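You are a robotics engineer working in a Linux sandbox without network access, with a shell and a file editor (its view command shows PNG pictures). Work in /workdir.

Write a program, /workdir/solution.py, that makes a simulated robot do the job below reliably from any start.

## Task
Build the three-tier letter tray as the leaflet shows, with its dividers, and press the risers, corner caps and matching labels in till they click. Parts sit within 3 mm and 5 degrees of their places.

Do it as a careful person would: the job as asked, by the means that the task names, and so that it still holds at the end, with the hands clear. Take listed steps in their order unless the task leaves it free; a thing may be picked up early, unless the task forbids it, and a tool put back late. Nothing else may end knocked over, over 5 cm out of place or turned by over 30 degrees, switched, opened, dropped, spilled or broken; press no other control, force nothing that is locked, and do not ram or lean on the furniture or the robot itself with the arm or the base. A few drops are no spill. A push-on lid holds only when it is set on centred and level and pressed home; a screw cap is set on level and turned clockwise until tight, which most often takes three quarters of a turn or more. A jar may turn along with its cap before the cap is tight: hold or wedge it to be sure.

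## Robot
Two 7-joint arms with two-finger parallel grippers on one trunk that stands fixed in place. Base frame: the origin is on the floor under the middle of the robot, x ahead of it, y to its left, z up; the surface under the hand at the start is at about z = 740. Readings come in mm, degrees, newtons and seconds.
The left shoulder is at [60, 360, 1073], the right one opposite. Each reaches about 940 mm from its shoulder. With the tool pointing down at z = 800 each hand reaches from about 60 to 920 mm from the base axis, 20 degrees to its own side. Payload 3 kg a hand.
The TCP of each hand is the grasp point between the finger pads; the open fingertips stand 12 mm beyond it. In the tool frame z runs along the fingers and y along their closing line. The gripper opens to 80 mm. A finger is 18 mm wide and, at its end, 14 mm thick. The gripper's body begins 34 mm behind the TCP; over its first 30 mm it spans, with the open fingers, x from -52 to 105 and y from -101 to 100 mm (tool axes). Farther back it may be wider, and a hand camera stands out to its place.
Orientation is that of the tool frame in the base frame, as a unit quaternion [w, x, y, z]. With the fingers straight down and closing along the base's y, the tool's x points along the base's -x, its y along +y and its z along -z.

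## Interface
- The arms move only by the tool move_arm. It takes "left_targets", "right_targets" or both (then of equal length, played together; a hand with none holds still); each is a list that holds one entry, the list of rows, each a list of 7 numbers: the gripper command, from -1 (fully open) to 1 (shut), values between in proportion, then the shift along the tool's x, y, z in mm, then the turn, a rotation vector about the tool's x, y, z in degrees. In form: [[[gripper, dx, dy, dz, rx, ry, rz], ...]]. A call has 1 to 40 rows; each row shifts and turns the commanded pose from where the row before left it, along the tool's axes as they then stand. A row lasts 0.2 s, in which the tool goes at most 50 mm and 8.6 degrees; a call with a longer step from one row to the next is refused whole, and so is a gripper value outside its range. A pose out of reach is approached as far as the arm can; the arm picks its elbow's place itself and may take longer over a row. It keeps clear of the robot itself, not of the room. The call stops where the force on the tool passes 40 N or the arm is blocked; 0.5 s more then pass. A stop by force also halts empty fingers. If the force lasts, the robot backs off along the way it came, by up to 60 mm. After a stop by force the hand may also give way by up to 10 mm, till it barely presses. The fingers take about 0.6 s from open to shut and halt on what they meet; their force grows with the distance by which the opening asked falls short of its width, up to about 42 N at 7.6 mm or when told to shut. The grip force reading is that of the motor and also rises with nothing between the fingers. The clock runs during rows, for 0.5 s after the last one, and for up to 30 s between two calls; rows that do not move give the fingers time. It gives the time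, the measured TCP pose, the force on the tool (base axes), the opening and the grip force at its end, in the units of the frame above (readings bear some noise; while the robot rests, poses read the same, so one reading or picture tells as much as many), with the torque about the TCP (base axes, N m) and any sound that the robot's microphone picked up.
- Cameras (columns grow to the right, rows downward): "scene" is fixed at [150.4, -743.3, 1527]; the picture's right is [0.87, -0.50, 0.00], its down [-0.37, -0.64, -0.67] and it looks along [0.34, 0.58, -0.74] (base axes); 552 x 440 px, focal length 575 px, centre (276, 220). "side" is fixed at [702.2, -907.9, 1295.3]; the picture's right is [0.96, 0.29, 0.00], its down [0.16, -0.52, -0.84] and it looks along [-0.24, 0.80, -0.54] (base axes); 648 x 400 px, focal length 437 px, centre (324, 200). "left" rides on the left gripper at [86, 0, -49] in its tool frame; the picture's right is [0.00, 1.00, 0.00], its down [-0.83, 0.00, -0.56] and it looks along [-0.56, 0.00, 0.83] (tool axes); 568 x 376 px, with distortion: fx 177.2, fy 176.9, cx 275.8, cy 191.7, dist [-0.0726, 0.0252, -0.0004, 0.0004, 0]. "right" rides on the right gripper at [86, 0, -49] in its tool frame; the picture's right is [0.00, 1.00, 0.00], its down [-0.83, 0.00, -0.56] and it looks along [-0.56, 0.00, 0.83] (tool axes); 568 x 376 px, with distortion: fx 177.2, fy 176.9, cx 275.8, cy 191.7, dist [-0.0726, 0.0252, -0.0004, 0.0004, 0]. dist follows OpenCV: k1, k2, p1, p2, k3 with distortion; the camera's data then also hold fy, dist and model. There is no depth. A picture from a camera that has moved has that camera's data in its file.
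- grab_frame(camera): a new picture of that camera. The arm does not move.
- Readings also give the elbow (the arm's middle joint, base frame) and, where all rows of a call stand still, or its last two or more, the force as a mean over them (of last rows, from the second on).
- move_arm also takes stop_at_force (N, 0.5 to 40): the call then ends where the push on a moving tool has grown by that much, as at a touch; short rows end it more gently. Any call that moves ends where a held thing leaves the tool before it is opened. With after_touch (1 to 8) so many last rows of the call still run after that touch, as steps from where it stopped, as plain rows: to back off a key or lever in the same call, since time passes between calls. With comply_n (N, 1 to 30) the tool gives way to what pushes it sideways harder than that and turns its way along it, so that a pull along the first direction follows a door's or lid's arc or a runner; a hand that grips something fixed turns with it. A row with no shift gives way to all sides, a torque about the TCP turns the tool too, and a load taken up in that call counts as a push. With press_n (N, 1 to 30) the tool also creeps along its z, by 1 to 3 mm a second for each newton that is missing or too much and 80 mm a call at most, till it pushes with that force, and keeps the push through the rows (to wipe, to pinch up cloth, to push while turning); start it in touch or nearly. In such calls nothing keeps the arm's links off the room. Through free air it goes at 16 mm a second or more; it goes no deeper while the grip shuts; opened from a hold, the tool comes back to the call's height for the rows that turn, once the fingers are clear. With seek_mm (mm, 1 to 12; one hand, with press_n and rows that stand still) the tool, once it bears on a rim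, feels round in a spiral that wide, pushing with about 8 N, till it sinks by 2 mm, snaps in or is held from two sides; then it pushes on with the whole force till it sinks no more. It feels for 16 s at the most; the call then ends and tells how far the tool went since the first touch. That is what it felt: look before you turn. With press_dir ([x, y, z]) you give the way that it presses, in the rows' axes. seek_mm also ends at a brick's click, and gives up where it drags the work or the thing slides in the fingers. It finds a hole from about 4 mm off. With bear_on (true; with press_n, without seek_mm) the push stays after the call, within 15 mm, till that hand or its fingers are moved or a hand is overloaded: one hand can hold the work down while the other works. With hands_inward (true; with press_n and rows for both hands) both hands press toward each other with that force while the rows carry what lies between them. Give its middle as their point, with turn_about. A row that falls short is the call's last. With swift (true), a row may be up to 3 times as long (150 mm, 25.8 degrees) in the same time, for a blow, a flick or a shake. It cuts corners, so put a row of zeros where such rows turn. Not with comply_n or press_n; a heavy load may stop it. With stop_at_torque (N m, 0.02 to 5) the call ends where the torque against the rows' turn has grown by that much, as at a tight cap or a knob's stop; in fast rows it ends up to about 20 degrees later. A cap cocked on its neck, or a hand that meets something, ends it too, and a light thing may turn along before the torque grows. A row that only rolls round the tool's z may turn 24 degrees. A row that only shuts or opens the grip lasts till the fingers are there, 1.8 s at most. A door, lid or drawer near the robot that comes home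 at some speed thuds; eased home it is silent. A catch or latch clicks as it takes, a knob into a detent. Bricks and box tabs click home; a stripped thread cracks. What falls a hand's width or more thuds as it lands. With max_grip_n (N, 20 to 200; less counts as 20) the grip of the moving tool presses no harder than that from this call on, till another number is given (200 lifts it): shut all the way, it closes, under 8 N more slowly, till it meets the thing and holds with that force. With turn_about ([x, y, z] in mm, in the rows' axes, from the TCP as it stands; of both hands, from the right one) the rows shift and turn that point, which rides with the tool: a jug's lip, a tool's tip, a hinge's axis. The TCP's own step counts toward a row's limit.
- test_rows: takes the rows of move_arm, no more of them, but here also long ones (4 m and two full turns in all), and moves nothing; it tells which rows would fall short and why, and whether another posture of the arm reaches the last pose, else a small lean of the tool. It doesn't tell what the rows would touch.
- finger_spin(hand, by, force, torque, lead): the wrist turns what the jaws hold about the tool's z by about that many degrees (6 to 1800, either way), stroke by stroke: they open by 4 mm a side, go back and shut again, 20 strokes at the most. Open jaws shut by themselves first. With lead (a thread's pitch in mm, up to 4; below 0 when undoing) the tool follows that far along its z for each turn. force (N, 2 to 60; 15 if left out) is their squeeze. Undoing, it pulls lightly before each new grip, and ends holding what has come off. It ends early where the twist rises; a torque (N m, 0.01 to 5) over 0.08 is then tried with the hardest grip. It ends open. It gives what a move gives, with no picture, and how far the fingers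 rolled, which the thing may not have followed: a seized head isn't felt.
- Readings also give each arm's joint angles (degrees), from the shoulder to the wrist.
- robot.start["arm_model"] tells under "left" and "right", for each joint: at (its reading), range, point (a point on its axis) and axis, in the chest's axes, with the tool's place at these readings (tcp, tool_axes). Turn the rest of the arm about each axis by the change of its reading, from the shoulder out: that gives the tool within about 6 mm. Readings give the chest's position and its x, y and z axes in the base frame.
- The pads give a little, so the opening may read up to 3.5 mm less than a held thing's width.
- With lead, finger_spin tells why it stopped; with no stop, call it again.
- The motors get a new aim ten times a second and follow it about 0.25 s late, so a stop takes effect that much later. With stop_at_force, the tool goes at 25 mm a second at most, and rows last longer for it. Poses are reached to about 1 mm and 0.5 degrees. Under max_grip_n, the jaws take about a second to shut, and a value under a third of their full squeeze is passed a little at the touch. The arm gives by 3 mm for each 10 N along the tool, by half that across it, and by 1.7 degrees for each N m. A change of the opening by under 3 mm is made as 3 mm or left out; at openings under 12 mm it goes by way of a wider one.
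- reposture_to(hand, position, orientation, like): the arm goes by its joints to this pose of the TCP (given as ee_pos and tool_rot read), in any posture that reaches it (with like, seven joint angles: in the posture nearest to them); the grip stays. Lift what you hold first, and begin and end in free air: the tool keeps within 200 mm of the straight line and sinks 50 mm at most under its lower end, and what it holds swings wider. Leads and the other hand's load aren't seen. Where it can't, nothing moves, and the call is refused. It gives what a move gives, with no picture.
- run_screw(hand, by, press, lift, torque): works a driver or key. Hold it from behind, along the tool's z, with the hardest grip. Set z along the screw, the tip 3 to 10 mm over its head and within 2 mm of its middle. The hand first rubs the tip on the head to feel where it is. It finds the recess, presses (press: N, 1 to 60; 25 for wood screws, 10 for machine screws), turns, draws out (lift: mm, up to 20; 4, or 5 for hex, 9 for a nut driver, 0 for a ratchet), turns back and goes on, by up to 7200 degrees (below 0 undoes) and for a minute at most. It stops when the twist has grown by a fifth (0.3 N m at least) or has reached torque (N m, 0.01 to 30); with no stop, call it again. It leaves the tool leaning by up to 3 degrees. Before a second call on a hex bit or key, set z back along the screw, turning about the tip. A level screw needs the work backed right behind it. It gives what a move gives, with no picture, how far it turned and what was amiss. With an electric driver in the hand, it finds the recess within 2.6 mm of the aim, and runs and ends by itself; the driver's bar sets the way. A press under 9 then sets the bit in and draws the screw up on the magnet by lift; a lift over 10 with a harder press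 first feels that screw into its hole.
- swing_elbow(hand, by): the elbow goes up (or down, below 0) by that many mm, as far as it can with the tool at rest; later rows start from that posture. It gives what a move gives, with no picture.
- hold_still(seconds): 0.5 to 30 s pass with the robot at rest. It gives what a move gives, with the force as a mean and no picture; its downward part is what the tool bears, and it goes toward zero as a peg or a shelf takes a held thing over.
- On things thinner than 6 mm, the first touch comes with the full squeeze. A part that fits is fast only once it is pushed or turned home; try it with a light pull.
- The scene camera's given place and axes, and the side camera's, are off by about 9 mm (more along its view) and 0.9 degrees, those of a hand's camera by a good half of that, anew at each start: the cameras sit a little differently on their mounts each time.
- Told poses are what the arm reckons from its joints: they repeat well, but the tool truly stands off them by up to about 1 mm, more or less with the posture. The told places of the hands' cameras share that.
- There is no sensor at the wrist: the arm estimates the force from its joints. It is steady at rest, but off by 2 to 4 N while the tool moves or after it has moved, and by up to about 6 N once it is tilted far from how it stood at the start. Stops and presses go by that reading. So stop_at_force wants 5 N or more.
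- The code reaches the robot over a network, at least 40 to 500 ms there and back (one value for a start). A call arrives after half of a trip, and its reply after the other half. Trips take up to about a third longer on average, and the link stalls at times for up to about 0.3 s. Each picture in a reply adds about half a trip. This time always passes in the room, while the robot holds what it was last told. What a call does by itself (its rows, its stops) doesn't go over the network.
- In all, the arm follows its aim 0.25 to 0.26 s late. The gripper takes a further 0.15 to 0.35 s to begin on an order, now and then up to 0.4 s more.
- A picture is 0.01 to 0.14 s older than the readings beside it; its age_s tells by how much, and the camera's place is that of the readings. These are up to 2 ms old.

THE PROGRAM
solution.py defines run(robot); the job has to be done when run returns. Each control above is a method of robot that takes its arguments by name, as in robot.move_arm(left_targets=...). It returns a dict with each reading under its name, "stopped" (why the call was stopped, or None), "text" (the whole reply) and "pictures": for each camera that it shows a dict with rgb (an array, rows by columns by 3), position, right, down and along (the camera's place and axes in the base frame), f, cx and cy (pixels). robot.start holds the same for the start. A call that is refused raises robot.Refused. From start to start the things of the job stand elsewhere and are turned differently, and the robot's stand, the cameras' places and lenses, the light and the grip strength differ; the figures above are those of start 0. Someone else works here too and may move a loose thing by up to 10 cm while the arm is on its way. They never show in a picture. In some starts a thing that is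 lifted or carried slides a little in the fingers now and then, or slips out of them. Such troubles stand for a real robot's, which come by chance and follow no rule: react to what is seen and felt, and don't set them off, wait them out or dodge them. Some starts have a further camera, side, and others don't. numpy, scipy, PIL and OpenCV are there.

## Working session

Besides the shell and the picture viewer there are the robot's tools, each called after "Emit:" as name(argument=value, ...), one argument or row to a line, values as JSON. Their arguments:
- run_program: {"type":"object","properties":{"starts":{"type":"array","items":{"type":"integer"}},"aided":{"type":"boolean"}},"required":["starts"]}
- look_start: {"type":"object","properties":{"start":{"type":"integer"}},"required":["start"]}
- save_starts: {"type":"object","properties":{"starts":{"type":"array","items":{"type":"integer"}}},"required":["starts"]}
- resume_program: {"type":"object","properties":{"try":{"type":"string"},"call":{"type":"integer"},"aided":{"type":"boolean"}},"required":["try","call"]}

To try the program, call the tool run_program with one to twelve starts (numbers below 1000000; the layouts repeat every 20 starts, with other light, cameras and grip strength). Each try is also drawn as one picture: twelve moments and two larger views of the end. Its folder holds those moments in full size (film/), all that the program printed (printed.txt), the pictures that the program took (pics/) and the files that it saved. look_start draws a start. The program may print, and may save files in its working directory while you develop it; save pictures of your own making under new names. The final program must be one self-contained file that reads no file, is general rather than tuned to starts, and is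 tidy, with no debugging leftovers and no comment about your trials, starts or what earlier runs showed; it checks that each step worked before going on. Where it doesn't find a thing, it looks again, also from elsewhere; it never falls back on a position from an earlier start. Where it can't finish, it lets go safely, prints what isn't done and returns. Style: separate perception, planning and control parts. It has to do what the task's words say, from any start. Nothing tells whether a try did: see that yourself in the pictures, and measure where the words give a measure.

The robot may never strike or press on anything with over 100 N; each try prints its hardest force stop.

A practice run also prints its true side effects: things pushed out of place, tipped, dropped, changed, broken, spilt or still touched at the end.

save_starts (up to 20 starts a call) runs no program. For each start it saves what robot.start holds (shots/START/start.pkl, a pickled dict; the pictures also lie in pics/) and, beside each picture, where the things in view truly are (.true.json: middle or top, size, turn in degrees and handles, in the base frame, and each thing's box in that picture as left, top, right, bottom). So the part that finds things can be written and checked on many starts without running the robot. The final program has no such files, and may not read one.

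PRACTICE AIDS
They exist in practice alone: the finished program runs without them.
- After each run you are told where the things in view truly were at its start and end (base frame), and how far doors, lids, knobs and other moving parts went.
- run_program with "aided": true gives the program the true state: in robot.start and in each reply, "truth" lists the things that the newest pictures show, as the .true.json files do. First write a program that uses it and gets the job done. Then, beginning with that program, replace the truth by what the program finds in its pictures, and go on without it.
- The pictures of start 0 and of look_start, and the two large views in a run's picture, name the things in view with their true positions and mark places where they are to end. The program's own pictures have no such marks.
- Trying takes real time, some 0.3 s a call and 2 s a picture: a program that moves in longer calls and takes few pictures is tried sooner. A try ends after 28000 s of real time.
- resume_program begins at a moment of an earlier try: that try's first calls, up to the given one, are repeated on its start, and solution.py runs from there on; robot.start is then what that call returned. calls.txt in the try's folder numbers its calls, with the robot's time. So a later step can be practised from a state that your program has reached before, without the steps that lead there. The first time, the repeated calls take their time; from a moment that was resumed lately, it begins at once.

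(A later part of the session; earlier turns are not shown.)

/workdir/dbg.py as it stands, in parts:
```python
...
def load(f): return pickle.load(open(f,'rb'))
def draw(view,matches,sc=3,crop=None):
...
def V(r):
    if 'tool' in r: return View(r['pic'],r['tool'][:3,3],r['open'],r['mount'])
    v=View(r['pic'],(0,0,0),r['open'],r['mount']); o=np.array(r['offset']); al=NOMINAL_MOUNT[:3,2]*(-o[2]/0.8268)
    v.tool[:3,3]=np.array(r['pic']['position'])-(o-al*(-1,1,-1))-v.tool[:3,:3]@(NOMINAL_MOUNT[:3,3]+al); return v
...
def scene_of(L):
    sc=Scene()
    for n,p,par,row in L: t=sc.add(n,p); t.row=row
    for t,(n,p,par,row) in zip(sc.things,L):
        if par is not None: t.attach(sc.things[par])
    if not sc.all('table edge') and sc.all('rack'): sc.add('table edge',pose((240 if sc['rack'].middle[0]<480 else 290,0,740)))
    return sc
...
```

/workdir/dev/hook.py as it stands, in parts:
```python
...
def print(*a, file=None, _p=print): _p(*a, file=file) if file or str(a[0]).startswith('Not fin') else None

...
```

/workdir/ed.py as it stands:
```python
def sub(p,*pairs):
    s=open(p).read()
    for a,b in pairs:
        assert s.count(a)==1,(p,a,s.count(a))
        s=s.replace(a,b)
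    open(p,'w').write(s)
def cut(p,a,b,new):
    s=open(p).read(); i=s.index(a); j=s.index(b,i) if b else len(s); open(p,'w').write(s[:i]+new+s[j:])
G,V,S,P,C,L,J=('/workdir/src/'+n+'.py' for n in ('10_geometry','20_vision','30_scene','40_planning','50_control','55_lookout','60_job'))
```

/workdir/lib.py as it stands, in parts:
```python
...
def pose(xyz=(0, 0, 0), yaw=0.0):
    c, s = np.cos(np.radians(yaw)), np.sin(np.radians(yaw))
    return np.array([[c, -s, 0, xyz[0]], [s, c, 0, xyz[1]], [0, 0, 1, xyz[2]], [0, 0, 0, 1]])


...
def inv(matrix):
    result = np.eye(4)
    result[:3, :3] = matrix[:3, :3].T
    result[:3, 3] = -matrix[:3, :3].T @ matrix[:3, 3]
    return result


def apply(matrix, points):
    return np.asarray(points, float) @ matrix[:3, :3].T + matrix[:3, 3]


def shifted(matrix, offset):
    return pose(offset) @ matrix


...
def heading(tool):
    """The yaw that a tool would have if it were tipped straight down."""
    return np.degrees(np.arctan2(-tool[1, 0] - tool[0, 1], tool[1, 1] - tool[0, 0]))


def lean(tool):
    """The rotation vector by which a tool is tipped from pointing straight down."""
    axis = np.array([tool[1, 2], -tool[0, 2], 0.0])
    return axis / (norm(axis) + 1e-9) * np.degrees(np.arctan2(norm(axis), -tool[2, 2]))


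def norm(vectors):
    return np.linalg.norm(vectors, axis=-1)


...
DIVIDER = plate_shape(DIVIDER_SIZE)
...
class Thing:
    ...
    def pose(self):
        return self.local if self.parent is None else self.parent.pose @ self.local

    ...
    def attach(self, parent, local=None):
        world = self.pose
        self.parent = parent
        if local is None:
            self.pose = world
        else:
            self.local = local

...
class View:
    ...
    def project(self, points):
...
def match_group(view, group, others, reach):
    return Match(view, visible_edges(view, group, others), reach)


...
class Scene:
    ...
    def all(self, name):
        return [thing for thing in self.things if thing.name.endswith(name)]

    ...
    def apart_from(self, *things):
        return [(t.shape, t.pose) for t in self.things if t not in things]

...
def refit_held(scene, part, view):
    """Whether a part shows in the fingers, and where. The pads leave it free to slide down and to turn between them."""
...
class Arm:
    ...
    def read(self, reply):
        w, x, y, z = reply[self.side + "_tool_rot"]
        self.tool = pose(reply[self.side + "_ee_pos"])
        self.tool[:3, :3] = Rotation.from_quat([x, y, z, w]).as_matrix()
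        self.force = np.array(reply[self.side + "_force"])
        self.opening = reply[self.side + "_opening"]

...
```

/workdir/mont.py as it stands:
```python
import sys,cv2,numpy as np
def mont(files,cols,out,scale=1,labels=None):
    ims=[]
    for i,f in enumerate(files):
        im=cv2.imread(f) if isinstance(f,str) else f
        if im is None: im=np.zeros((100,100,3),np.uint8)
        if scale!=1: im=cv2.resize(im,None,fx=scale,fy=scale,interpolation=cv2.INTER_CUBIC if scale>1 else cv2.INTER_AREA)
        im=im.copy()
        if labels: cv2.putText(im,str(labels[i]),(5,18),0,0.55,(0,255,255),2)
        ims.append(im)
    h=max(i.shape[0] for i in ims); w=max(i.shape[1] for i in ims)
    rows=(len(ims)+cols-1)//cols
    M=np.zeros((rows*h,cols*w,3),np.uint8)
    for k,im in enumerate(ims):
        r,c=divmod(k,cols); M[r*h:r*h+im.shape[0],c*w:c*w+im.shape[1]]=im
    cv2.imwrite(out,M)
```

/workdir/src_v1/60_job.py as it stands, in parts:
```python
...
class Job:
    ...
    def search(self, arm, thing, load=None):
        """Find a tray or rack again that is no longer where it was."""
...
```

```bash
cd /workdir && cat src/40_planning.py
```

```text
# ======================================================================== planning

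SIDES = {"left": 1, "right": -1}
OPPOSITE = {"left": "right", "right": "left"}
WRIST_RANGE, STEEPEST = 150.0, 100.0
ROOMY = 15.0                # a gap beyond this is as good as any

# The leaflet's steps, part by part: which part goes into which tray, and where.
Step = collections.namedtuple("Step", "name tray seat")


def tier(colour, corner_part):
    """The label goes in after the back corners, whose parts leave room to take it, and before the front ones."""
    corners = [Step(corner_part, colour + " tray", pose((*corner, TRAY_HEIGHT))) for corner in CORNERS]
    return corners[2:] + [Step(colour + " label", colour + " tray", pose((0, POCKET_Y, POCKET_FLOOR)))] + corners[:2]


ON_RISERS = pose((0, 0, TRAY_HEIGHT + RISER_BODY))
STEPS = [*tier("teal", "riser"), Step("orange tray", "teal tray", ON_RISERS),
         *tier("orange", "riser"), Step("cream tray", "orange tray", ON_RISERS),
         *tier("cream", "cap"), *(Step("divider", "cream tray", pose((0, y, SLOT_FLOOR))) for y in SLOT_YS)]


def shoulder(side):
    return np.array([60.0, 360.0 * SIDES[side], 1073.0])


def wrist_of(tool):
    return tool[:3, 3] - 210 * tool[:3, 2]


def wrist_middle(side, tool):
    """The heading that a tool in this place has when the wrist is in the middle of its range."""
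    x, y, _ = wrist_of(tool) - shoulder(side)
    return np.degrees(np.arctan2(y, x)) - 45.0 * SIDES[side]


def wrist_turn(side, tool):
    return wrap(heading(tool) - wrist_middle(side, tool))


def strain(side, tool):
    """How awkward a pose is for an arm: 0 if easy, infinite if out of its range."""
    reach = norm((wrist_of(tool) - shoulder(side))[:2])
    turn = abs(wrist_turn(side, tool))
    across = -tool[1, 3] * SIDES[side]
    if turn > WRIST_RANGE or not 260 < reach < 780 or across > 300:
        return np.inf
    return max(0, turn - 100) / 40 + max(0, reach - 520) / 100 + max(0, 330 - reach) / 50 + max(0, across - 100) / 50


def work_strain(side, tool):
    """The same for a pose in which a part is taken up or pushed home, which goes best with the tool upright."""
    tilt = norm(lean(tool))
    return strain(side, tool) + tilt / 10 if tilt < STEEPEST else np.inf


def between(side, stops, step, turn=8.0):
    """Poses that follow on from the first stop through the others, with the wrist going the way that it can."""
    spans = [np.r_[t[:3, 3], wrist_middle(side, t) + wrist_turn(side, t), lean(t)] for t in stops]
    poses = []
    for a, b in zip(spans, spans[1:]):
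        count = np.ceil(max(norm(b[:3] - a[:3]) / step, (abs(b[3] - a[3]) + norm(b[4:] - a[4:])) / turn, 1e-6))
        poses += [nudged(tool_pose(c[:3], c[3]), [0, 0, 0, *c[4:]]) for c in np.linspace(a, b, int(count) + 1)[1:]]
    return poses


def backed_off(tool, distance):
    return tool @ pose((0, 0, -distance))


def way_out(tool):
    """The way by which open fingers come off a part: straight up or, if they do not close level, out along their pads."""
    way = UP - tool[2, 1] * tool[:3, 1] - abs(tool[2, 1]) * tool[:3, 2]
    return way / norm(way)


def short_of(tool, distance):
    return shifted(tool, distance * way_out(tool))


def viewpoint(eye, yaw=0.0, pitch=20.0):
    """The tool's pose that puts its camera at eye."""
    tool = tool_pose((0, 0, 0), yaw, pitch)
    return shifted(tool, eye - (tool @ NOMINAL_MOUNT)[:3, 3])


class Obstacles:
    """All that a hand must keep clear of."""

    def __init__(self, placed_shapes):
        points = np.vstack([apply(where, shape.skin) for shape, where in placed_shapes] + [[0, 0, 0]])
        self.points = np.asfortranarray(points[np.argsort(points[:, 2])])
        self.known = {}

    def gap(self, shape, where, beside=False):
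        """How far a shape is from the obstacles; with beside, only from those that reach up to it."""
        hull = apply(where, shape.hull)
        low, high, bottom = hull.min(0) - ROOMY - 3, hull.max(0) + ROOMY + 3, hull[:, 2].min()
        level = self.points[slice(*np.searchsorted(self.points[:, 2], (bottom - 0.7 if beside else low[2], high[2])))]
        x, y, _ = level.T
        local = apply(inv(where), level[(x > low[0]) & (x < high[0]) & (y > low[1]) & (y < high[1])])
        near = ((local > shape.low - ROOMY - 3) & (local < shape.high + ROOMY + 3)).all(1)
        above_table = ROOMY if beside and bottom > TABLE_Z + 0.7 else bottom - TABLE_Z
        return min(shape.distance(local[near]), above_table)

    def hand_gap(self, side, tool, opening, landing=False):
        """The least gap of the fingers, the hand and the wrist, up to ROOMY. Landing fingers may reach what is under them."""
        toward = apply(inv(tool), shoulder(side))
        wrist = tool @ pose(yaw=np.degrees(np.arctan2(toward[1], toward[0])))
        gap = ROOMY
        for shape, where, margin in ((HAND, tool, 2), (fingers(round(opening)), tool, 0), (WRIST, wrist, 2)):
            if gap > 0:
                gap = min(gap, self.gap(shape, where, beside=landing and not margin) - margin)
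        return gap

    def cost(self, side, tool, opening):
        """What speaks against bringing a hand down to this pose; infinite if it cannot be done."""
        key = (side, round(opening), *np.round(tool[:3].ravel(), 1))
            cost, gap = work_strain(side, tool), ROOMY
            for distance, height in ((0, 0), (15, 0), (40, 0), (60, 20), (60, 80)):
                if np.isfinite(cost) and gap > 1:
                    gap = min(gap, self.hand_gap(side, raised(short_of(tool, distance), height), opening, True))
            self.known[key] = cost + tightness(gap)

    def clear_height(self, side, tool, opening):
        """This pose, raised if need be till the hand has room."""
        while self.hand_gap(side, tool, opening) < ROOMY - 3:
            tool = raised(tool, 15)
        return tool

    def route(self, side, start, end, opening, load=None):
        """Stops that lead up from start, across as low as is safe, and down to end. load is (shape, in the tool)."""
        def clear(tool):
            carried = load is None or self.gap(load[0], tool @ load[1]) >= ROOMY - 3
            return carried and self.hand_gap(side, tool, opening) >= ROOMY - 5

        halfway = between(side, [start, end], 20.0)
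        halfway = halfway[len(halfway) // 2]
        detour = shifted(halfway, (min(start[0, 3], end[0, 3], 400.0) - halfway[0, 3], 0, 0))
        for z in max(start[2, 3], end[2, 3], TABLE_Z + 75) + np.arange(0, 300, 15):
            for corners in ([start, end], [start, detour, end]):
                stops = [at_height(corner, z) for corner in corners]
                if all(clear(tool) for tool in between(side, stops, 20.0)[::-1] + stops[:1]):
                    return stops + [end]
        raise Trouble(f"there is no free way for the {side} arm")


def tightness(gap):
    return max(20 / gap - 20 / ROOMY, 0) if gap > 1 else np.inf


# A hold is the tool's pose in a part's own frame, the width that the jaws read there give or take slack, and their
# opening before and after. Only a hold from the top leaves the part free to go into its seat.
Hold = collections.namedtuple("Hold", "tool width slack opening cost from_top")
ALL_ROUND, ALONG, ACROSS, LEANS = range(0, 360, 15), (0, 180), (90, 270), (0, -12, 12, -24, 24)
ON_HEAD, ON_SIDE, ASKEW = [pitched(180)], [pitched(-90)], [pitched(-CAP_RESTS[1])]
ON_FACE, ON_END = ([pose(yaw=turn) @ pitched(-90) for turn in turns] for turns in (ACROSS, ALONG))


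def holds(width, tips, yaws, pitches=(0,), spots=((0, 0),), rests=None, cost=0.0):
    """Holds over some spots, with the fingertips down to the height tips, on a part that stands or rests like this."""
    found = []
    for rest, spot, yaw, pitch in itertools.product(rests or [SELF], spots, yaws, pitches):
        depth = FINGER_TIP * np.cos(np.radians(pitch)) + PAD_X * abs(np.sin(np.radians(pitch)))
        opening = width + (12 if width < 25 else 8)
        tool = rest @ tool_pose((*spot, tips + depth), yaw, pitch)
        found.append(Hold(tool, width, 2.5 if rests else 1.5, opening, cost, not rests))
    return found


def rough_holds(part):
    """Ways to pinch a stray from above however it lies, good only for moving it. The jaws turn it as they shut."""
    found = []
    for yaw in ALL_ROUND:
        frame = pose((*part.middle[:2], 0), yaw)
        x, y, z = apply(inv(frame) @ part.pose, part.shape.wires).T
        for along in max(np.ptp(x) / 2 - PAD_X, 4) * np.array([0, -1, 1]):
            near = np.abs(x - along) < PAD_X + 3
            width, across = np.ptp(y[near]), (y[near].min() + y[near].max()) / 2
            deepest = max(z[near].min() + 1, z.max() - 36)
            for tips in {deepest, max(deepest, z[near].max() - 9)} if width < 68 else ():
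                found += holds(width, tips, [0], LEANS + (36, 46), [(along, across)], [inv(part.pose) @ frame],
                               cost=4 + width / 8 + abs(along) / 30 + (tips - deepest) / 5)
    return [hold._replace(slack=hold.width - 1.5) for hold in found]


TRAY_HOLDS = [hold for x, side in itertools.product((-WALL_X, WALL_X), (-1, 1))
              for hold in holds(2.8, 6, [90 * side], spots=[(x, -12 * side)])
              + holds(2.8, 10, [90 * side], (-40, -20, 20, 40), [(x, 5)], cost=2)]
HOLDS = {
    TRAY: TRAY_HOLDS,
    RIBBED_TRAY: TRAY_HOLDS,
    RISER: (holds(13.1, 14, ALL_ROUND, LEANS) + holds(13.1, -12, ALL_ROUND, rests=ON_HEAD, cost=1)
            + holds(13.1, -5, ALONG, LEANS, [(4, 0)], ON_SIDE)
            + holds(13.1, -5, ALONG, LEANS, [(23, 0), (36, 0)], ON_SIDE, cost=1)
            + holds(60.0, -5, ACROSS, (0,), [(23, -4), (23, 0), (23, 4)], ON_SIDE, cost=3)),
    CAP: (holds(16.7, 2.5, ALL_ROUND, LEANS + (-36, 36))
          + holds(6.3, -7, ALONG, (0,), [(-11, 0)], ON_SIDE, cost=1)
          + holds(6.3, 0.5, ALL_ROUND, rests=ON_HEAD, cost=1)
          + holds(16.7, -9, ALL_ROUND, LEANS, rests=ON_HEAD)
          + holds(16.7, -6, ALONG, LEANS, [(5, 0)], ON_SIDE) + holds(18.0, -6, ACROSS, LEANS, [(2, 0)], ON_SIDE, cost=2)
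          + holds(16.7, -5, ALONG, LEANS, [(5, 0)], ASKEW) + holds(18.0, -5, ACROSS, LEANS, [(4, 0)], ASKEW, cost=3)),
    LABEL: (holds(4.1, 13, ALONG, LEANS) + holds(4.1, 13, ALONG, LEANS, [(-10, 0), (10, 0)], cost=2)
            + holds(47.0, 13, ACROSS, cost=8) + holds(47.0, 17, ACROSS, cost=9)
            + holds(47.0, -1.5, ALONG, (0,), [(2, 0), (6, 0), (14, 0)], ON_FACE)
            + holds(27.0, -1.5, ACROSS, (0,), [(14, 0)], ON_FACE)
            + holds(4.1, -9, ALONG, rests=ON_HEAD) + holds(4.1, 14, ALONG, (0,), [(10, 0)], ON_END)),
    DIVIDER: (holds(2.3, 24, ALONG, LEANS) + holds(2.3, 24, ALONG, (0,), [(-25, 0), (25, 0)], cost=2)
              + holds(37.0, -0.5, ACROSS, (0,), [(19, -58), (19, 0), (19, 58)], ON_FACE)),
}
SYMMETRY = {RISER: ALL_ROUND, CAP: ALL_ROUND, LABEL: ALONG, DIVIDER: ALONG, TRAY: (0,), RIBBED_TRAY: (0,)}


def all_holds(part):
    return HOLDS[part.shape] + (rough_holds(part) if part.parent is None and part.shape in SMALL else [])


# An arm takes a part by a hold and brings it to the pose goal. There the other hand may take it over by a second hold.
Plan = collections.namedtuple("Plan", "cost side hold goal second")


def best_seating(obstacles, side, shape, hold, seat):
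    """The best way for a hand to bring what it holds into a seat: its cost, and the part's pose there."""
    best = (np.inf, None)
    for turn in SYMMETRY[shape]:
        where = seat @ pose(yaw=turn)
        if work_strain(side, where @ hold.tool) < best[0]:
            cost = obstacles.cost(side, where @ hold.tool, hold.opening)
            best = min(best, (cost, where), key=lambda entry: entry[0])
    return best


def ranked_plans(scene, part, usable, go_on):
    """Plans that begin by taking a part up, cheapest first. go_on gives the further cost, the goal and the second hold."""
    obstacles = Obstacles(scene.apart_from(part))
    where, ready = part.pose, []
    options = [(hold.cost + work_strain(side, where @ hold.tool), side, hold) for hold in usable for side in SIDES]
    for least, side, hold in sorted((o for o in options if np.isfinite(o[0])), key=lambda option: option[0]):
        while ready and ready[0].cost <= least:
            yield ready.pop(0)
        cost = hold.cost + obstacles.cost(side, where @ hold.tool, hold.opening)
        if np.isfinite(cost):
            more, goal, second = go_on(obstacles, side, hold)
            if np.isfinite(more):
                ready = sorted(ready + [Plan(cost + more, side, hold, goal, second)], key=lambda plan: plan.cost)
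    yield from ready


def fresh_first(plans, tries):
    """The plans that have not been tried, in their order, and then the others, least tried first."""
    tried = []
    for plan in plans:
        if tries(plan):
            tried.append(plan)
        else:
            yield plan
    yield from sorted(tried, key=tries)


def direct_plans(scene, part, seat):
    """Plans in which one hand brings a part to its seat."""
    return ranked_plans(scene, part, [hold for hold in HOLDS[part.shape] if hold.from_top],
                        lambda obstacles, side, hold: (*best_seating(obstacles, side, part.shape, hold, seat), None))


def meeting_pose(side, giver, taker, place):
    """The pose of a part at which two hands on it, each from its own side, lean alike."""
    half = np.arccos(np.clip(giver[:3, 2] @ taker[:3, 2], -1, 1)) / 2
    inward, down = np.array([0, -SIDES[side] * np.sin(half), 0]), -UP * np.cos(half)
    turn, _ = Rotation.align_vectors([down + inward, down - inward, (-1, 0, 1)],
                                     [giver[:3, 2], taker[:3, 2], giver[:3, 0]], [1, 1, 0.001])
    return twist([*place, *turn.as_rotvec(degrees=True)])


def finger_gap(first, second):
    """The least gap between the fingers of two hands that pass a part from one hold to another."""
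    offset = inv(first.tool) @ second.tool
    pairs = [(fingers(round(a)), fingers(round(b))) for a, b in (
        (first.width, second.opening), (first.width, second.width), (first.opening, second.width))]
    return min(min(a.distance(apply(offset, b.wires)), b.distance(apply(inv(offset), a.wires))) for a, b in pairs)


def handover_plans(scene, part, seat):
    """Plans for a part that lies on its side or head: one hand turns it up, the other takes it from the top."""
    top = max(apply(thing.pose, thing.shape.high)[2] for thing in scene.things if thing.shape is not LEAFLET)
    places = [(460, 0, max(top + 100, 920) + rise) for rise in (0, 50)]
    seconds = [hold for hold in HOLDS[part.shape] if hold.from_top and norm(lean(hold.tool)) < 1
               and round(heading(hold.tool)) % 90 == 0]
    seconds += [hold._replace(tool=raised(hold.tool, 6), cost=hold.cost + 1) for hold in seconds if part.shape is not CAP]

    def go_on(obstacles, side, hold):
        best, other = (np.inf, None, None), OPPOSITE[side]
        for place, second in itertools.product(places, seconds):
            goal = meeting_pose(side, hold.tool, second.tool, place)
            giver, taker = goal @ hold.tool, goal @ second.tool
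            cost = second.cost + strain(side, giver) + strain(other, taker)
            if cost < best[0]:
                cost += tightness(finger_gap(hold, second)) / 4
            if cost < best[0]:
                cost += tightness(min(Obstacles([(HAND, giver)]).hand_gap(other, taker, second.opening),
                                      obstacles.hand_gap(side, giver, 80), obstacles.hand_gap(other, taker, 80)))
            if cost < best[0]:
                cost += best_seating(obstacles, other, part.shape, second, seat)[0]
                best = min(best, (cost, goal, second), key=lambda entry: entry[0])
        return best

    passable = [hold for hold in HOLDS[part.shape] if not hold.from_top and norm(lean(part.pose @ hold.tool)) < 55]
    return ranked_plans(scene, part, [hold for hold in passable if any(finger_gap(hold, s) > 1 for s in seconds)], go_on)


def seating_plans(scene, part, seat):
    return itertools.chain(direct_plans(scene, part, seat), handover_plans(scene, part, seat))


def resting_places(scene, part, turned):
    """Poses in which a part, tilted like this, could rest on the bare table away from the stack, nearest first."""
    obstacles = Obstacles(scene.apart_from(part))
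    room = 35 + norm(part.shape.high - part.shape.low) / 2 * (part.shape in SMALL)
    stack, taken = scene["teal tray"].middle[:2], [part.middle[:2]]
    for spot in sorted(scene.bare, key=lambda spot: norm(spot - part.middle[:2])):
        if (abs(spot - stack)[1] > 250 and norm(spot - taken).min() > 40 and scene.floor_under(spot) == TABLE_Z
                and norm(obstacles.points[:, :2] - spot).min() > room):
            taken.append(spot)
            for turn in (0, 90, -90, 180):
                goal = resting(part.shape, pose(yaw=turn) @ turned, spot, TABLE_Z)
                if obstacles.gap(part.shape, raised(goal, 2), beside=True) > ROOMY - 3:
                    yield goal


def best_setting_down(obstacles, side, hold, goals):
    """The first of some goals at which a hand can set a part down with ease, or else the best: its cost, and that goal."""
    best = (np.inf, None)
    for goal in goals:
        tool = raised(goal @ hold.tool, 2)
        if work_strain(side, tool) < best[0]:
            best = min(best, (obstacles.cost(side, tool, hold.opening), goal), key=lambda entry: entry[0])
        if best[0] < 0.3 + norm(lean(tool)) / 10:
            break
    return best


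def foreseen(scene, part, steps):
    """The scene as it will be when a part is wanted, that part in it, and its seat. Strays are wanted first."""
    future = scene.copy()
    twin = future.things[scene.things.index(part)]
    wanted = [index for index, step in enumerate(steps) if step.name == part.name][0 if part.parent is None else -1]
    for step in steps[:wanted]:
        for other in [thing for thing in future.spare(step.name) if thing is not twin][:1]:
            other.attach(future[step.tray], step.seat)
            other.fitted = True
    return future, twin, future[steps[wanted].tray].pose @ steps[wanted].seat


def shifting_plans(scene, part, steps, urgent):
    """Plans that only move a part: to where it can be brought to its seat from when it is wanted, or if urgent anywhere."""
    future, twin, seat = foreseen(scene, part, steps)

    def handy(goal):
        twin.attach(None, goal)
        return any(seating_plans(future, twin, seat))

    places = list(itertools.islice(resting_places(scene, part, part.pose), 28))
    goals = list(itertools.islice(filter(handy, places), 8)) or (places[:8] if urgent else [])
    return ranked_plans(scene, part, all_holds(part) if goals else [],
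                        lambda obstacles, side, hold: (*best_setting_down(obstacles, side, hold, goals), None))


def sliding_way(scene, shift):
    """The stops by which the stack can slide by a shift between the racks, or None."""
    base, along = scene["teal tray"], scene["rack"].pose[:3, 0]
    around = Obstacles(scene.apart_from(*scene.family(base)))

    def clear(step):
        where = shifted(base.pose, step)
        feet = apply(where, [(1.1 * x, 1.1 * y, 0) for x, y in CORNERS])
        return not step.any() or all(map(scene.over_table, feet)) and around.gap(base.shape, where) > min(start - 0.5, 1.9)

    start = around.gap(base.shape, base.pose)
    for corner in (shift / 2, shift - along * (shift @ along), along * (shift @ along)):
        legs = [np.linspace(a, b, 2 + int(norm(b - a) / 8)) for a, b in ((shift, corner), (corner, 0 * shift))]
        if all(map(clear, np.vstack(legs))):
            return [corner, shift]
    return None


def freeing_shifts(scene, part):
    """Shifts of the stack that give a hand more room to take a part, best first."""
    stack, without, found = scene.family(scene["teal tray"]), scene.copy(), []
    twin = without.things[scene.things.index(part)]
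    without.things = [copied for copied, thing in zip(without.things, scene.things) if thing not in stack]
    plans = list(ranked_plans(without, twin, all_holds(part), lambda *_: (0, None, None)))
    for along, across in itertools.product(range(-120, 121, 24), range(-56, 57, 8)):
        shift, best = scene["rack"].pose[:3, :2] @ (along, across), np.inf
        if sliding_way(scene, shift):
            obstacles = Obstacles([(thing.shape, shifted(thing.pose, shift)) for thing in stack])
            for plan in itertools.takewhile(lambda plan: plan.cost < best, plans):
                best = min(best, plan.cost + obstacles.cost(plan.side, part.pose @ plan.hold.tool, plan.hold.opening))
            found.append((best + norm(shift) / 20, shift))
    unmoved = min(cost for cost, shift in found if not shift.any())
    return [shift for cost, shift in sorted(found, key=lambda entry: entry[0]) if cost < unmoved]


def sliding_plans(scene, shift):
    """Plans that slide the stack by its top tray, best at the trailing end, from where it is least apt to tip."""
    top = scene.stack()[-1]
    goal, ahead = shifted(top.pose, shift), shift @ top.pose[:3, 1] / norm(shift)
    around = Obstacles(scene.apart_from(*scene.family(scene["teal tray"])))
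    usable = [hold._replace(cost=2 + ahead * y / 30) for x, y in itertools.product((-WALL_X, WALL_X), (-66, 0, 66))
              for hold in holds(2.8, 6, ACROSS, spots=[(x, y)])]
    return ranked_plans(scene, top, usable,
                        lambda _, side, hold: (around.cost(side, goal @ hold.tool, hold.opening), goal, None))


def taking_order(scene, steps):
    """The parts that would do for the next step: strays, those beside the next label, those that the stack will hem in."""
    def effort(*situation):
        return next((plan.cost for plan in direct_plans(*situation)), 100)

    def rank(part):
        return (effort(scene, part, seat) * 1.3 - effort(*foreseen(scene, part, steps))
                + norm(part.middle - seat[:3, 3]) / 300 - 20 * any(norm(part.middle - at) < 65 for at in labels))

    seat, parts = scene[steps[0].tray].pose @ steps[0].seat, scene.spare(steps[0].name)
    labels = [label.middle for step in steps[1:3] for label in scene.spare(step.name) if label.shape is LABEL]
    return [part for part in parts if part.parent is None] + sorted((p for p in parts if p.parent is not None), key=rank)


def close_viewpoints(scene, part, reachable):
    """Two poses, as (side, tool), from which one arm's camera sees a part from close by and from different sides."""
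    obstacles = Obstacles(scene.apart_from())
    size = norm(part.shape.high - part.shape.low)
    points = apply(part.pose, part.shape.wires[::1 + len(part.shape.wires) // 12])
    slopes = (60, 45, 30) if part.shape is CAP else (30, 45)         # from above, a cap's head hides its pin
    options = []
    for yaw, rise, slope in itertools.product(range(0, 360, 30), (0, 25, 55, 95, 150, 220), slopes):
        eye = part.middle + pose(yaw=yaw)[:3, :3] @ (-np.tan(np.radians(slope)), 0, 1) * (65 + size / 2 + rise)
        hidden = np.any([shape.hides(apply(inv(where), eye), apply(inv(where), points), 1)
                         for shape, where in scene.apart_from(part, part.parent)], axis=0).mean()
        tool, cost = viewpoint(eye, yaw, 0), norm(eye - part.middle) / 40 + 10 * hidden + abs(slope - slopes[0]) / 7
        options += [(cost + strain(side, tool), side, tool) for side in SIDES]
    chosen = []
    for cost, side, tool in sorted(options, key=lambda option: option[0]):
        differs = all(side == s and 55 < abs(wrap(heading(tool) - heading(t))) < 155 for s, t in chosen)
        if len(chosen) < 2 and differs and np.isfinite(cost):
            if obstacles.cost(side, tool, 80) - strain(side, tool) < 1 and reachable(side, tool):
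                chosen.append((side, tool))
    return chosen
```

```bash
cd /workdir && cat > t98.py <<'E'
import re,glob,numpy as np,os
for d in sorted(glob.glob('runs/0[23]*')):
    if not os.path.exists(d+'/log.txt') or not os.path.exists(d+'/joints.txt'): continue
    log=open(d+'/log.txt').read()
    J={int(l.split()[0]):[[int(x) for x in g.split(',')] for g in re.findall(r'\[(.*?)\]',l)] for l in open(d+'/joints.txt')}
    blks=log.split('PICK ')[1:]
    for i,b in enumerate(blks):
        m=re.search(r'\[(\d+)\].*stopped in row (\d+) \((\w+) hand\): the held thing left',b)
        if not m or 'purpose' in b: continue
        name=b.split(' [')[0]; p0=[float(x) for x in re.search(r'\[(.*?)\]',b)[1].split()]
        p=np.array(J[int(m[1])][m[3]=='right'][:3])
        nb=next((x for x in blks[i+1:] if x.startswith(name)),None)
        q=np.array([float(x) for x in re.search(r'\[(.*?)\]',nb)[1].split()]) if nb else None
        print(d[6:8]+d[14:],name[:8],'from',np.array(p0[:2],int),'row',m[2],'at',p,'d',None if q is None else (q-p).astype(int))
E
python t98.py
```

```text
216 cream tr from [ 433 -374] row 5 at [ 469 -298  945] d [ -18  -26 -205]
2219 cream la from [400 277] row 9 at [476 200 957] d None
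226 cream la from [399 229] row 8 at [391 154 958] d None
228 cap from [661 -72] row 18 at [ 600 -210  773] d [-26 519 -25]
24105 cap from [275 183] row 10 at [320 154 971] d [ 120  103 -224]
24108 cap from [ 600 -289] row 4 at [ 600 -330  779] d [-20 120 -32]
24110 riser from [ 323 -133] row 10 at [ 372 -113  910] d [ -12    9 -163]
24111 riser from [ 375 -133] row 4 at [374 -82 839] d [  0 -52 -85]
24113 orange t from [441 452] row 6 at [454 340 875] d [  -1  102 -135]
25207 cap from [ 576 -183] row 4 at [ 576 -183  781] d [ -1   0 -27]
28300 riser from [ 425 -184] row 9 at [ 489 -165  910] d [ -24  -22 -149]
28315 riser from [ 475 -115] row 9 at [526 -95 837] d [-102  -20  -83]
31333 cream la from [517 335] row 13 at [ 330   -3 1050] d [  15   10 -159]
32402 cream tr from [ 501 -365] row 5 at [ 582 -363  947] d [ -33    4 -207]
32404 cream la from [407 257] row 9 at [392 192 963] d [   5   15 -206]
33423 cap from [635 116] row 14 at [ 433 -103  973] d None
33428 riser from [324 -83] row 23 at [575 143 911] d [-23 -21 -86]
33430 orange t from [582 412] row 6 at [579 396 878] d [   7    8 -138]
33435 cream la from [400 227] row 11 at [384 123 958] d [ 138   19 -218]
33446 riser from [475 176] row 4 at [474 174 910] d [ -21   18 -149]
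34423 cream la from [461 171] row 9 at [449 106 960] d [  73  -20 -210]
34452 divider from [ 529 -187] row 15 at [503 -23 984] d [-102  -95 -228]
34467 cream la from [401 177] row 11 at [378  62 957] d [ 107   60 -200]
35477 orange l from [ 322 -187] row 9 at [321 -87 885] d None
35479 riser from [375 -83] row 23 at [621 134 840] d [ 75 -49 -93]
35479 riser from [ 585 -450] row 1 at [ 582 -451  773] d [  5   0 -26]
35480 cream la from [451 177] row 8 at [439 111 958] d [   3   24 -204]
35480 cap from [625 123] row 13 at [ 444 -114  974] d [ 33  44 -78]
```

```bash
cd /workdir && python - <<'E'
from ed import *
sub(P,('''        detour = shifted(halfway, (min(start[0, 3], end[0, 3], 400.0) - halfway[0, 3], 0, 0))
''','''        round_by = 400.0 if load else min(start[0, 3], end[0, 3], 400.0)       # a load keeps off the table's edge
        detour = shifted(halfway, (round_by - halfway[0, 3], 0, 0))
'''))
E
awk -F'[][]' '$2>=557 && $2<=730' runs/035_start478/log.txt | grep -v "inhand\|refit cream" | cut -c1-150 | head -40; grep "refit cream" runs/035_start478/log.txt | awk '{printf "%s ", $(NF-1)}'; awk '$1>=570 && $1<=590' runs/035_start478/joints.txt | sed 's/\] \[.*/]/'
```

```text
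[557] PICK divider [528. 228. 746.] left hd 0 lean 0 w 2.3 cost 0.0  cpu 91
[559]   refit rack [-0.73  0.12  0.    0.    0.   -0.09] 0.97 624
[564]   closed 2.6 [ 0.04 -0.25 -0.2 ]
[567]   held divider [ 3.06  0.01  4.22  0.04  0.11 -0.04] 0.58 140 0.85 True
[578]   touch [ 0.17  0.32 27.27] -> [ 0.39  0.26 22.73] lean 1 True yaw -0.13 0.03 T [-0.17  0.05  0.  ]
[581]   held divider [-0.67  0.02  0.76 -0.   -1.56 -0.01] 0.86 196 0.86 True
[587]   touch [-0.47 -0.01 27.91] -> [-0.53  0.06 21.88] lean 1 True yaw 0.43 0.43 T [-0.02 -0.04  0.06]
[590]   held divider [-1.15  0.01  1.57 -0.   -2.14 -0.01] 0.89 213 0.89 True
[598]   touch [ 0.54 -0.3  27.52] -> [ 1.3   0.13 19.8 ] lean 3 True yaw -0.02 -0.02 T [-0.21  0.2  -0.15]
[601]   held divider [-0.2   0.01  1.46 -0.   -1.44  0.04] 0.88 219 0.88 True
[609]   touch [-0.81 -0.24 27.67] -> [-0.36  0.36 18.54] lean 5 True yaw 0.2 0.2 T [0.02 0.08 0.13]
[612]   held divider [-0.14  0.01  1.01 -0.   -0.98  0.04] 0.85 213 0.85 True
[623]   touch [-0.32  0.03 26.55] -> [ 0.61  0.98 17.51] lean 6 True yaw 0.12 0.11 T [-0.04  0.05  0.07]
[626]   held divider [-0.45 -0.03  1.75  0.   -1.69 -0.05] 0.85 219 0.85 True
[635]   touch [-0.06 -0.34 27.2 ] -> [-0.57  0.24 14.59] lean 7 True yaw -0.18 -0.17 T [ 0.11  0.03 -0.06]
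[638]   held divider [ 0.06 -0.02  0.94  0.   -0.93 -0.03] 0.81 213 0.81 True
[646]   touch [ 1.41  0.28 28.  ] -> [ 1.08  0.85 15.38] lean 8 True yaw 0.19 0.11 T [ 0.01 -0.12 -0.15]
[649]   held divider [ 0.51  0.02  0.52 -0.    0.28  0.02] 0.85 216 0.85 True
[655]   touch [-1.44 -0.14 27.54] -> [-1.77 -0.08 14.19] lean 8 True yaw 0.17 0.0 T [ 0.12 -0.21  0.08]
[658]   held divider [ 0.38 -0.    0.86 -0.   -0.42 -0.02] 0.85 220 0.85 True
[669]   touch [ 0.64  1.39 27.6 ] -> [-0.08  1.45 13.95] lean 8 True yaw 0.42 0.33 T [-0.01 -0.01  0.1 ]
[672]   held divider [ 0.5   0.03  0.3  -0.01  0.35  0.03] 0.84 216 0.84 True
[683]   touch [-0.67 -0.57 27.49] -> [-0.78 -1.09 13.37] lean 8 True yaw 0.14 0.14 T [ 0.01 -0.24 -0.21]
[686]   held divider [-0.44  0.01  0.34 -0.    0.22 -0.  ] 0.87 220 0.87 True
[697]   touch [ 1.04 -1.43 26.61] -> [ 0.48 -0.78 12.57] lean 8 True yaw -0.24 -0.15 T [-0.12  0.01 -0.05]
[700]   held divider [ 1.06  0.02  0.3  -0.01  0.06  0.02] 0.79 201 0.91 True
[709]   touch [-0.4   0.66 27.59] -> [-0.41  1.22 11.23] lean 7 True yaw -0.16 -0.17 T [ 0.11 -0.12  0.01]
[711]   press (8,) False [-0.96  1.31  5.35]
[713]   press (8,) False [-0.37  1.46  4.95]
[716]   stands_at [447.  25. 890.] True
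[717]   closed 0.0 [ 0.04 -0.25 -0.2 ]
[719]   touch [0. 0. 0.] -> [0. 0. 0.] lean 0 True yaw 0.0 0.0 T [-0.03 -0.08 -0.03]
[721]   press (10,) False [0. 0. 0.]
[721]   endheight 4.3
[723]   touch [0. 0. 0.] -> [0. 0. 0.] lean 1 True yaw 0.0 0.0 T [-0.11  0.   -0.04]
[725]   press (10,) False [0. 0. 0.]
[725]   endheight 23.5
[726] ENDS False
[726] TROUBLE the divider does not sit in its place
0.90 0.89 0.91 0.96 0.89 0.88 0.79 0.77 0.72 0.68 0.70 0.80 0.79 0.83 0.87 0.83 0.84 0.78 0.79 0.81 0.79 0.82 0.82 0.62 0.68 0.69 0.83 0.79 0.81 0.83 570 move_arm [447, 23, 959, 4, 3, 37, 133, -2, 44, -54]
571 move_arm [446, 23, 959, 4, 3, 37, 133, -3, 44, -53]
572 move_arm [447, 23, 958, 4, 4, 37, 133, -3, 44, -53]
573 move_arm [447, 23, 958, 4, 4, 37, 133, -3, 44, -53]
574 move_arm [446, 23, 958, 4, 4, 37, 133, -3, 44, -52]
575 move_arm [446, 23, 958, 4, 4, 37, 134, -2, 43, -54]
576 move_arm [447, 22, 958, 4, 4, 37, 133, -4, 44, -53]
577 move_arm [447, 22, 958, 4, 4, 37, 133, -3, 44, -53]
578 move_arm [447, 23, 953, 4, 4, 37, 133, -3, 43, -54]
579 move_arm [447, 23, 969, 4, 2, 37, 132, -1, 46, -54]
580 move_arm [445, 6, 971, 5, 4, 37, 131, -3, 46, -51]
582 move_arm [446, 23, 972, 5, 2, 37, 132, -3, 47, -52]
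583 move_arm [447, 22, 962, 5, 4, 37, 132, -4, 46, -52]
584 move_arm [447, 21, 961, 5, 4, 37, 132, -5, 45, -51]
585 move_arm [447, 22, 960, 5, 4, 36, 132, -5, 45, -51]
586 move_arm [447, 22, 959, 5, 4, 36, 132, -5, 46, -50]
587 move_arm [447, 23, 953, 5, 5, 36, 132, -6, 44, -50]
588 move_arm [446, 22, 969, 5, 3, 36, 132, -4, 47, -52]
589 move_arm [444, 6, 972, 6, 4, 37, 130, -5, 48, -50]
```

```bash
cd /workdir && cat > t99.py <<'E'
from dbg import *
import re,sys
for d,a,b in (('runs/035_start478',560,712),('runs/034_start463',660,846)):
    log=open(d+'/log.txt').read()
    for c in [int(x) for x in re.findall(r'\[(\d+)\]\s+held divider',log) if a<int(x)<b]:
        r=load(f'{d}/v{c:04d}.pkl'); sc=scene_of(r['scene']); v=V(r)
        part=min(sc.all('divider'),key=lambda p:norm(p.middle-v.tool[:3,3]))
        class A: pose=v.tool
        part.attach(A); refit_held(sc,part,v)
        t=min((x for x in r['truth'] if 'divider' in x['name']),key=lambda x:norm(x['centre']-part.middle))
        ex=part.pose[:3,0]*np.sign(part.local[0,0])
        print(c,'est-true',pose(yaw=heading(v.tool))[:3,:3].T@(part.middle-t['centre']),'est near-up',round(np.degrees(np.arcsin(ex[2])),1),'true tilt',t['tilt'],t['foot_top_z'],'true in tool',apply(inv(v.tool),t['centre']).round(1),'lean',round(norm(lean(v.tool))))
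E
python t99.py
```

```text
567 est-true [-4.71  0.67  1.45] est near-up -0.2 true tilt 1 [943.0, 982.0] true in tool [-1.6 -0.6 23. ] lean 0
581 est-true [-5.22  0.03  0.6 ] est near-up -1.5 true tilt 3 [925.0, 971.0] true in tool [-2.2  0.  22.8] lean 0
590 est-true [-5.39  0.14 -1.63] est near-up -2.2 true tilt 4 [926.0, 975.0] true in tool [-2.8 -0.1 22. ] lean 1
601 est-true [-6.21  0.15 -3.69] est near-up -1.7 true tilt 4 [927.0, 976.0] true in tool [-3.2 -0.1 21.3] lean 3
612 est-true [-7.35  0.14 -3.83] est near-up -0.5 true tilt 3 [930.0, 977.0] true in tool [-4.  -0.1 21.8] lean 5
626 est-true [-7.68  0.2  -5.89] est near-up -1.9 true tilt 4 [930.0, 979.0] true in tool [-4.  -0.1 21.5] lean 6
638 est-true [-8.95  0.33 -7.07] est near-up -0.6 true tilt 4 [932.0, 980.0] true in tool [-4.4 -0.2 20.9] lean 8
649 est-true [-9.9   0.04 -7.04] est near-up 0.2 true tilt 3 [933.0, 980.0] true in tool [-4.9  0.  21.2] lean 8
658 est-true [-9.95  0.56 -7.85] est near-up -0.3 true tilt 4 [934.0, 981.0] true in tool [-4.3 -0.5 21.3] lean 8
672 est-true [-10.32   0.29  -7.93] est near-up 0.4 true tilt 3 [935.0, 981.0] true in tool [-4.2 -0.2 21.4] lean 9
686 est-true [-10.43   0.4   -9.23] est near-up -0.0 true tilt 4 [934.0, 983.0] true in tool [-4.8 -0.3 20.5] lean 8
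700 est-true [-11.35  -0.06  -8.68] est near-up 0.0 true tilt 5 [933.0, 983.0] true in tool [-4.7  0.1 21.3] lean 8
663 est-true [ 0.72 -0.01 -0.96] est near-up -0.1 true tilt 0 [947.0, 986.0] true in tool [-0.8 -0.  18.4] lean 0
677 est-true [ 2.45 -0.12 -3.15] est near-up -0.8 true tilt 1 [931.0, 971.0] true in tool [-0.2  0.1 17.9] lean 0
686 est-true [ 1.91 -0.15 -3.48] est near-up 2.0 true tilt 4 [930.0, 978.0] true in tool [-0.2  0.1 17.4] lean 1
695 est-true [ 1.76  0.26 -2.99] est near-up 0.3 true tilt 1 [933.0, 975.0] true in tool [-0.8 -0.3 17.6] lean 1
708 est-true [ 2.64 -0.24 -3.71] est near-up 0.5 true tilt 2 [931.0, 974.0] true in tool [ 0.1  0.2 17.3] lean 2
722 est-true [ 2.68 -0.13 -2.88] est near-up 0.5 true tilt 2 [932.0, 975.0] true in tool [ 0.3  0.1 17.8] lean 2
736 est-true [ 3.91  0.19 -1.38] est near-up 1.8 true tilt 6 [926.0, 979.0] true in tool [ 1.5 -0.2 17.4] lean 2
750 est-true [ 3.91  0.17 -0.56] est near-up 1.6 true tilt 6 [925.0, 978.0] true in tool [ 1.5 -0.2 16.7] lean 4
759 est-true [ 3.64 -0.02  0.8 ] est near-up 1.0 true tilt 5 [924.0, 977.0] true in tool [ 1.7 -0.  16.6] lean 6
773 est-true [4.01 0.06 1.51] est near-up -0.6 true tilt 4 [924.0, 972.0] true in tool [ 1.9 -0.1 16.9] lean 7
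787 est-true [4.28 0.39 2.37] est near-up 0.4 true tilt 5 [922.0, 974.0] true in tool [ 2.3 -0.4 17.1] lean 6
800 est-true [2.54 0.47 2.75] est near-up 1.6 true tilt 6 [921.0, 975.0] true in tool [ 1.5 -0.5 16.8] lean 7
814 est-true [4.02 0.04 2.11] est near-up -0.2 true tilt 5 [923.0, 973.0] true in tool [ 2.5 -0.1 16.6] lean 8
824 est-true [ 3.28 -0.46  1.99] est near-up 1.4 true tilt 6 [921.0, 975.0] true in tool [ 2.3  0.4 16.4] lean 8
838 est-true [2.84 0.21 2.87] est near-up 2.6 true tilt 8 [919.0, 977.0] true in tool [ 3.  -0.3 16.6] lean 10
```

```bash
cd /workdir && cat > t100.py <<'E'
from dbg import *
import re,sys
ims=[]
for d,c in (('runs/035_start478',567),('runs/035_start478',581),('runs/035_start478',601),('runs/035_start478',658),('runs/034_start463',663),('runs/034_start463',677),('runs/034_start463',686),('runs/034_start463',750)):
    r=load(f'{d}/v{c:04d}.pkl'); sc=scene_of(r['scene']); v=V(r)
    part=min(sc.all('divider'),key=lambda p:norm(p.middle-v.tool[:3,3]))
    class A: pose=v.tool
    part.attach(A); refit_held(sc,part,v)
    m=match_group(v,[(DIVIDER,part.pose)],sc.apart_from(part),1.5)
    x=int(v.project(part.middle)[0])
    ims.append(draw(v,[m],4,(x-14,85,x+14,360))); ims.append(draw(v,[],4,(x-14,85,x+14,360)))
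cv2.imwrite('v/a.png',np.hstack(ims))
E
python t100.py
```

```text
(no output)
```

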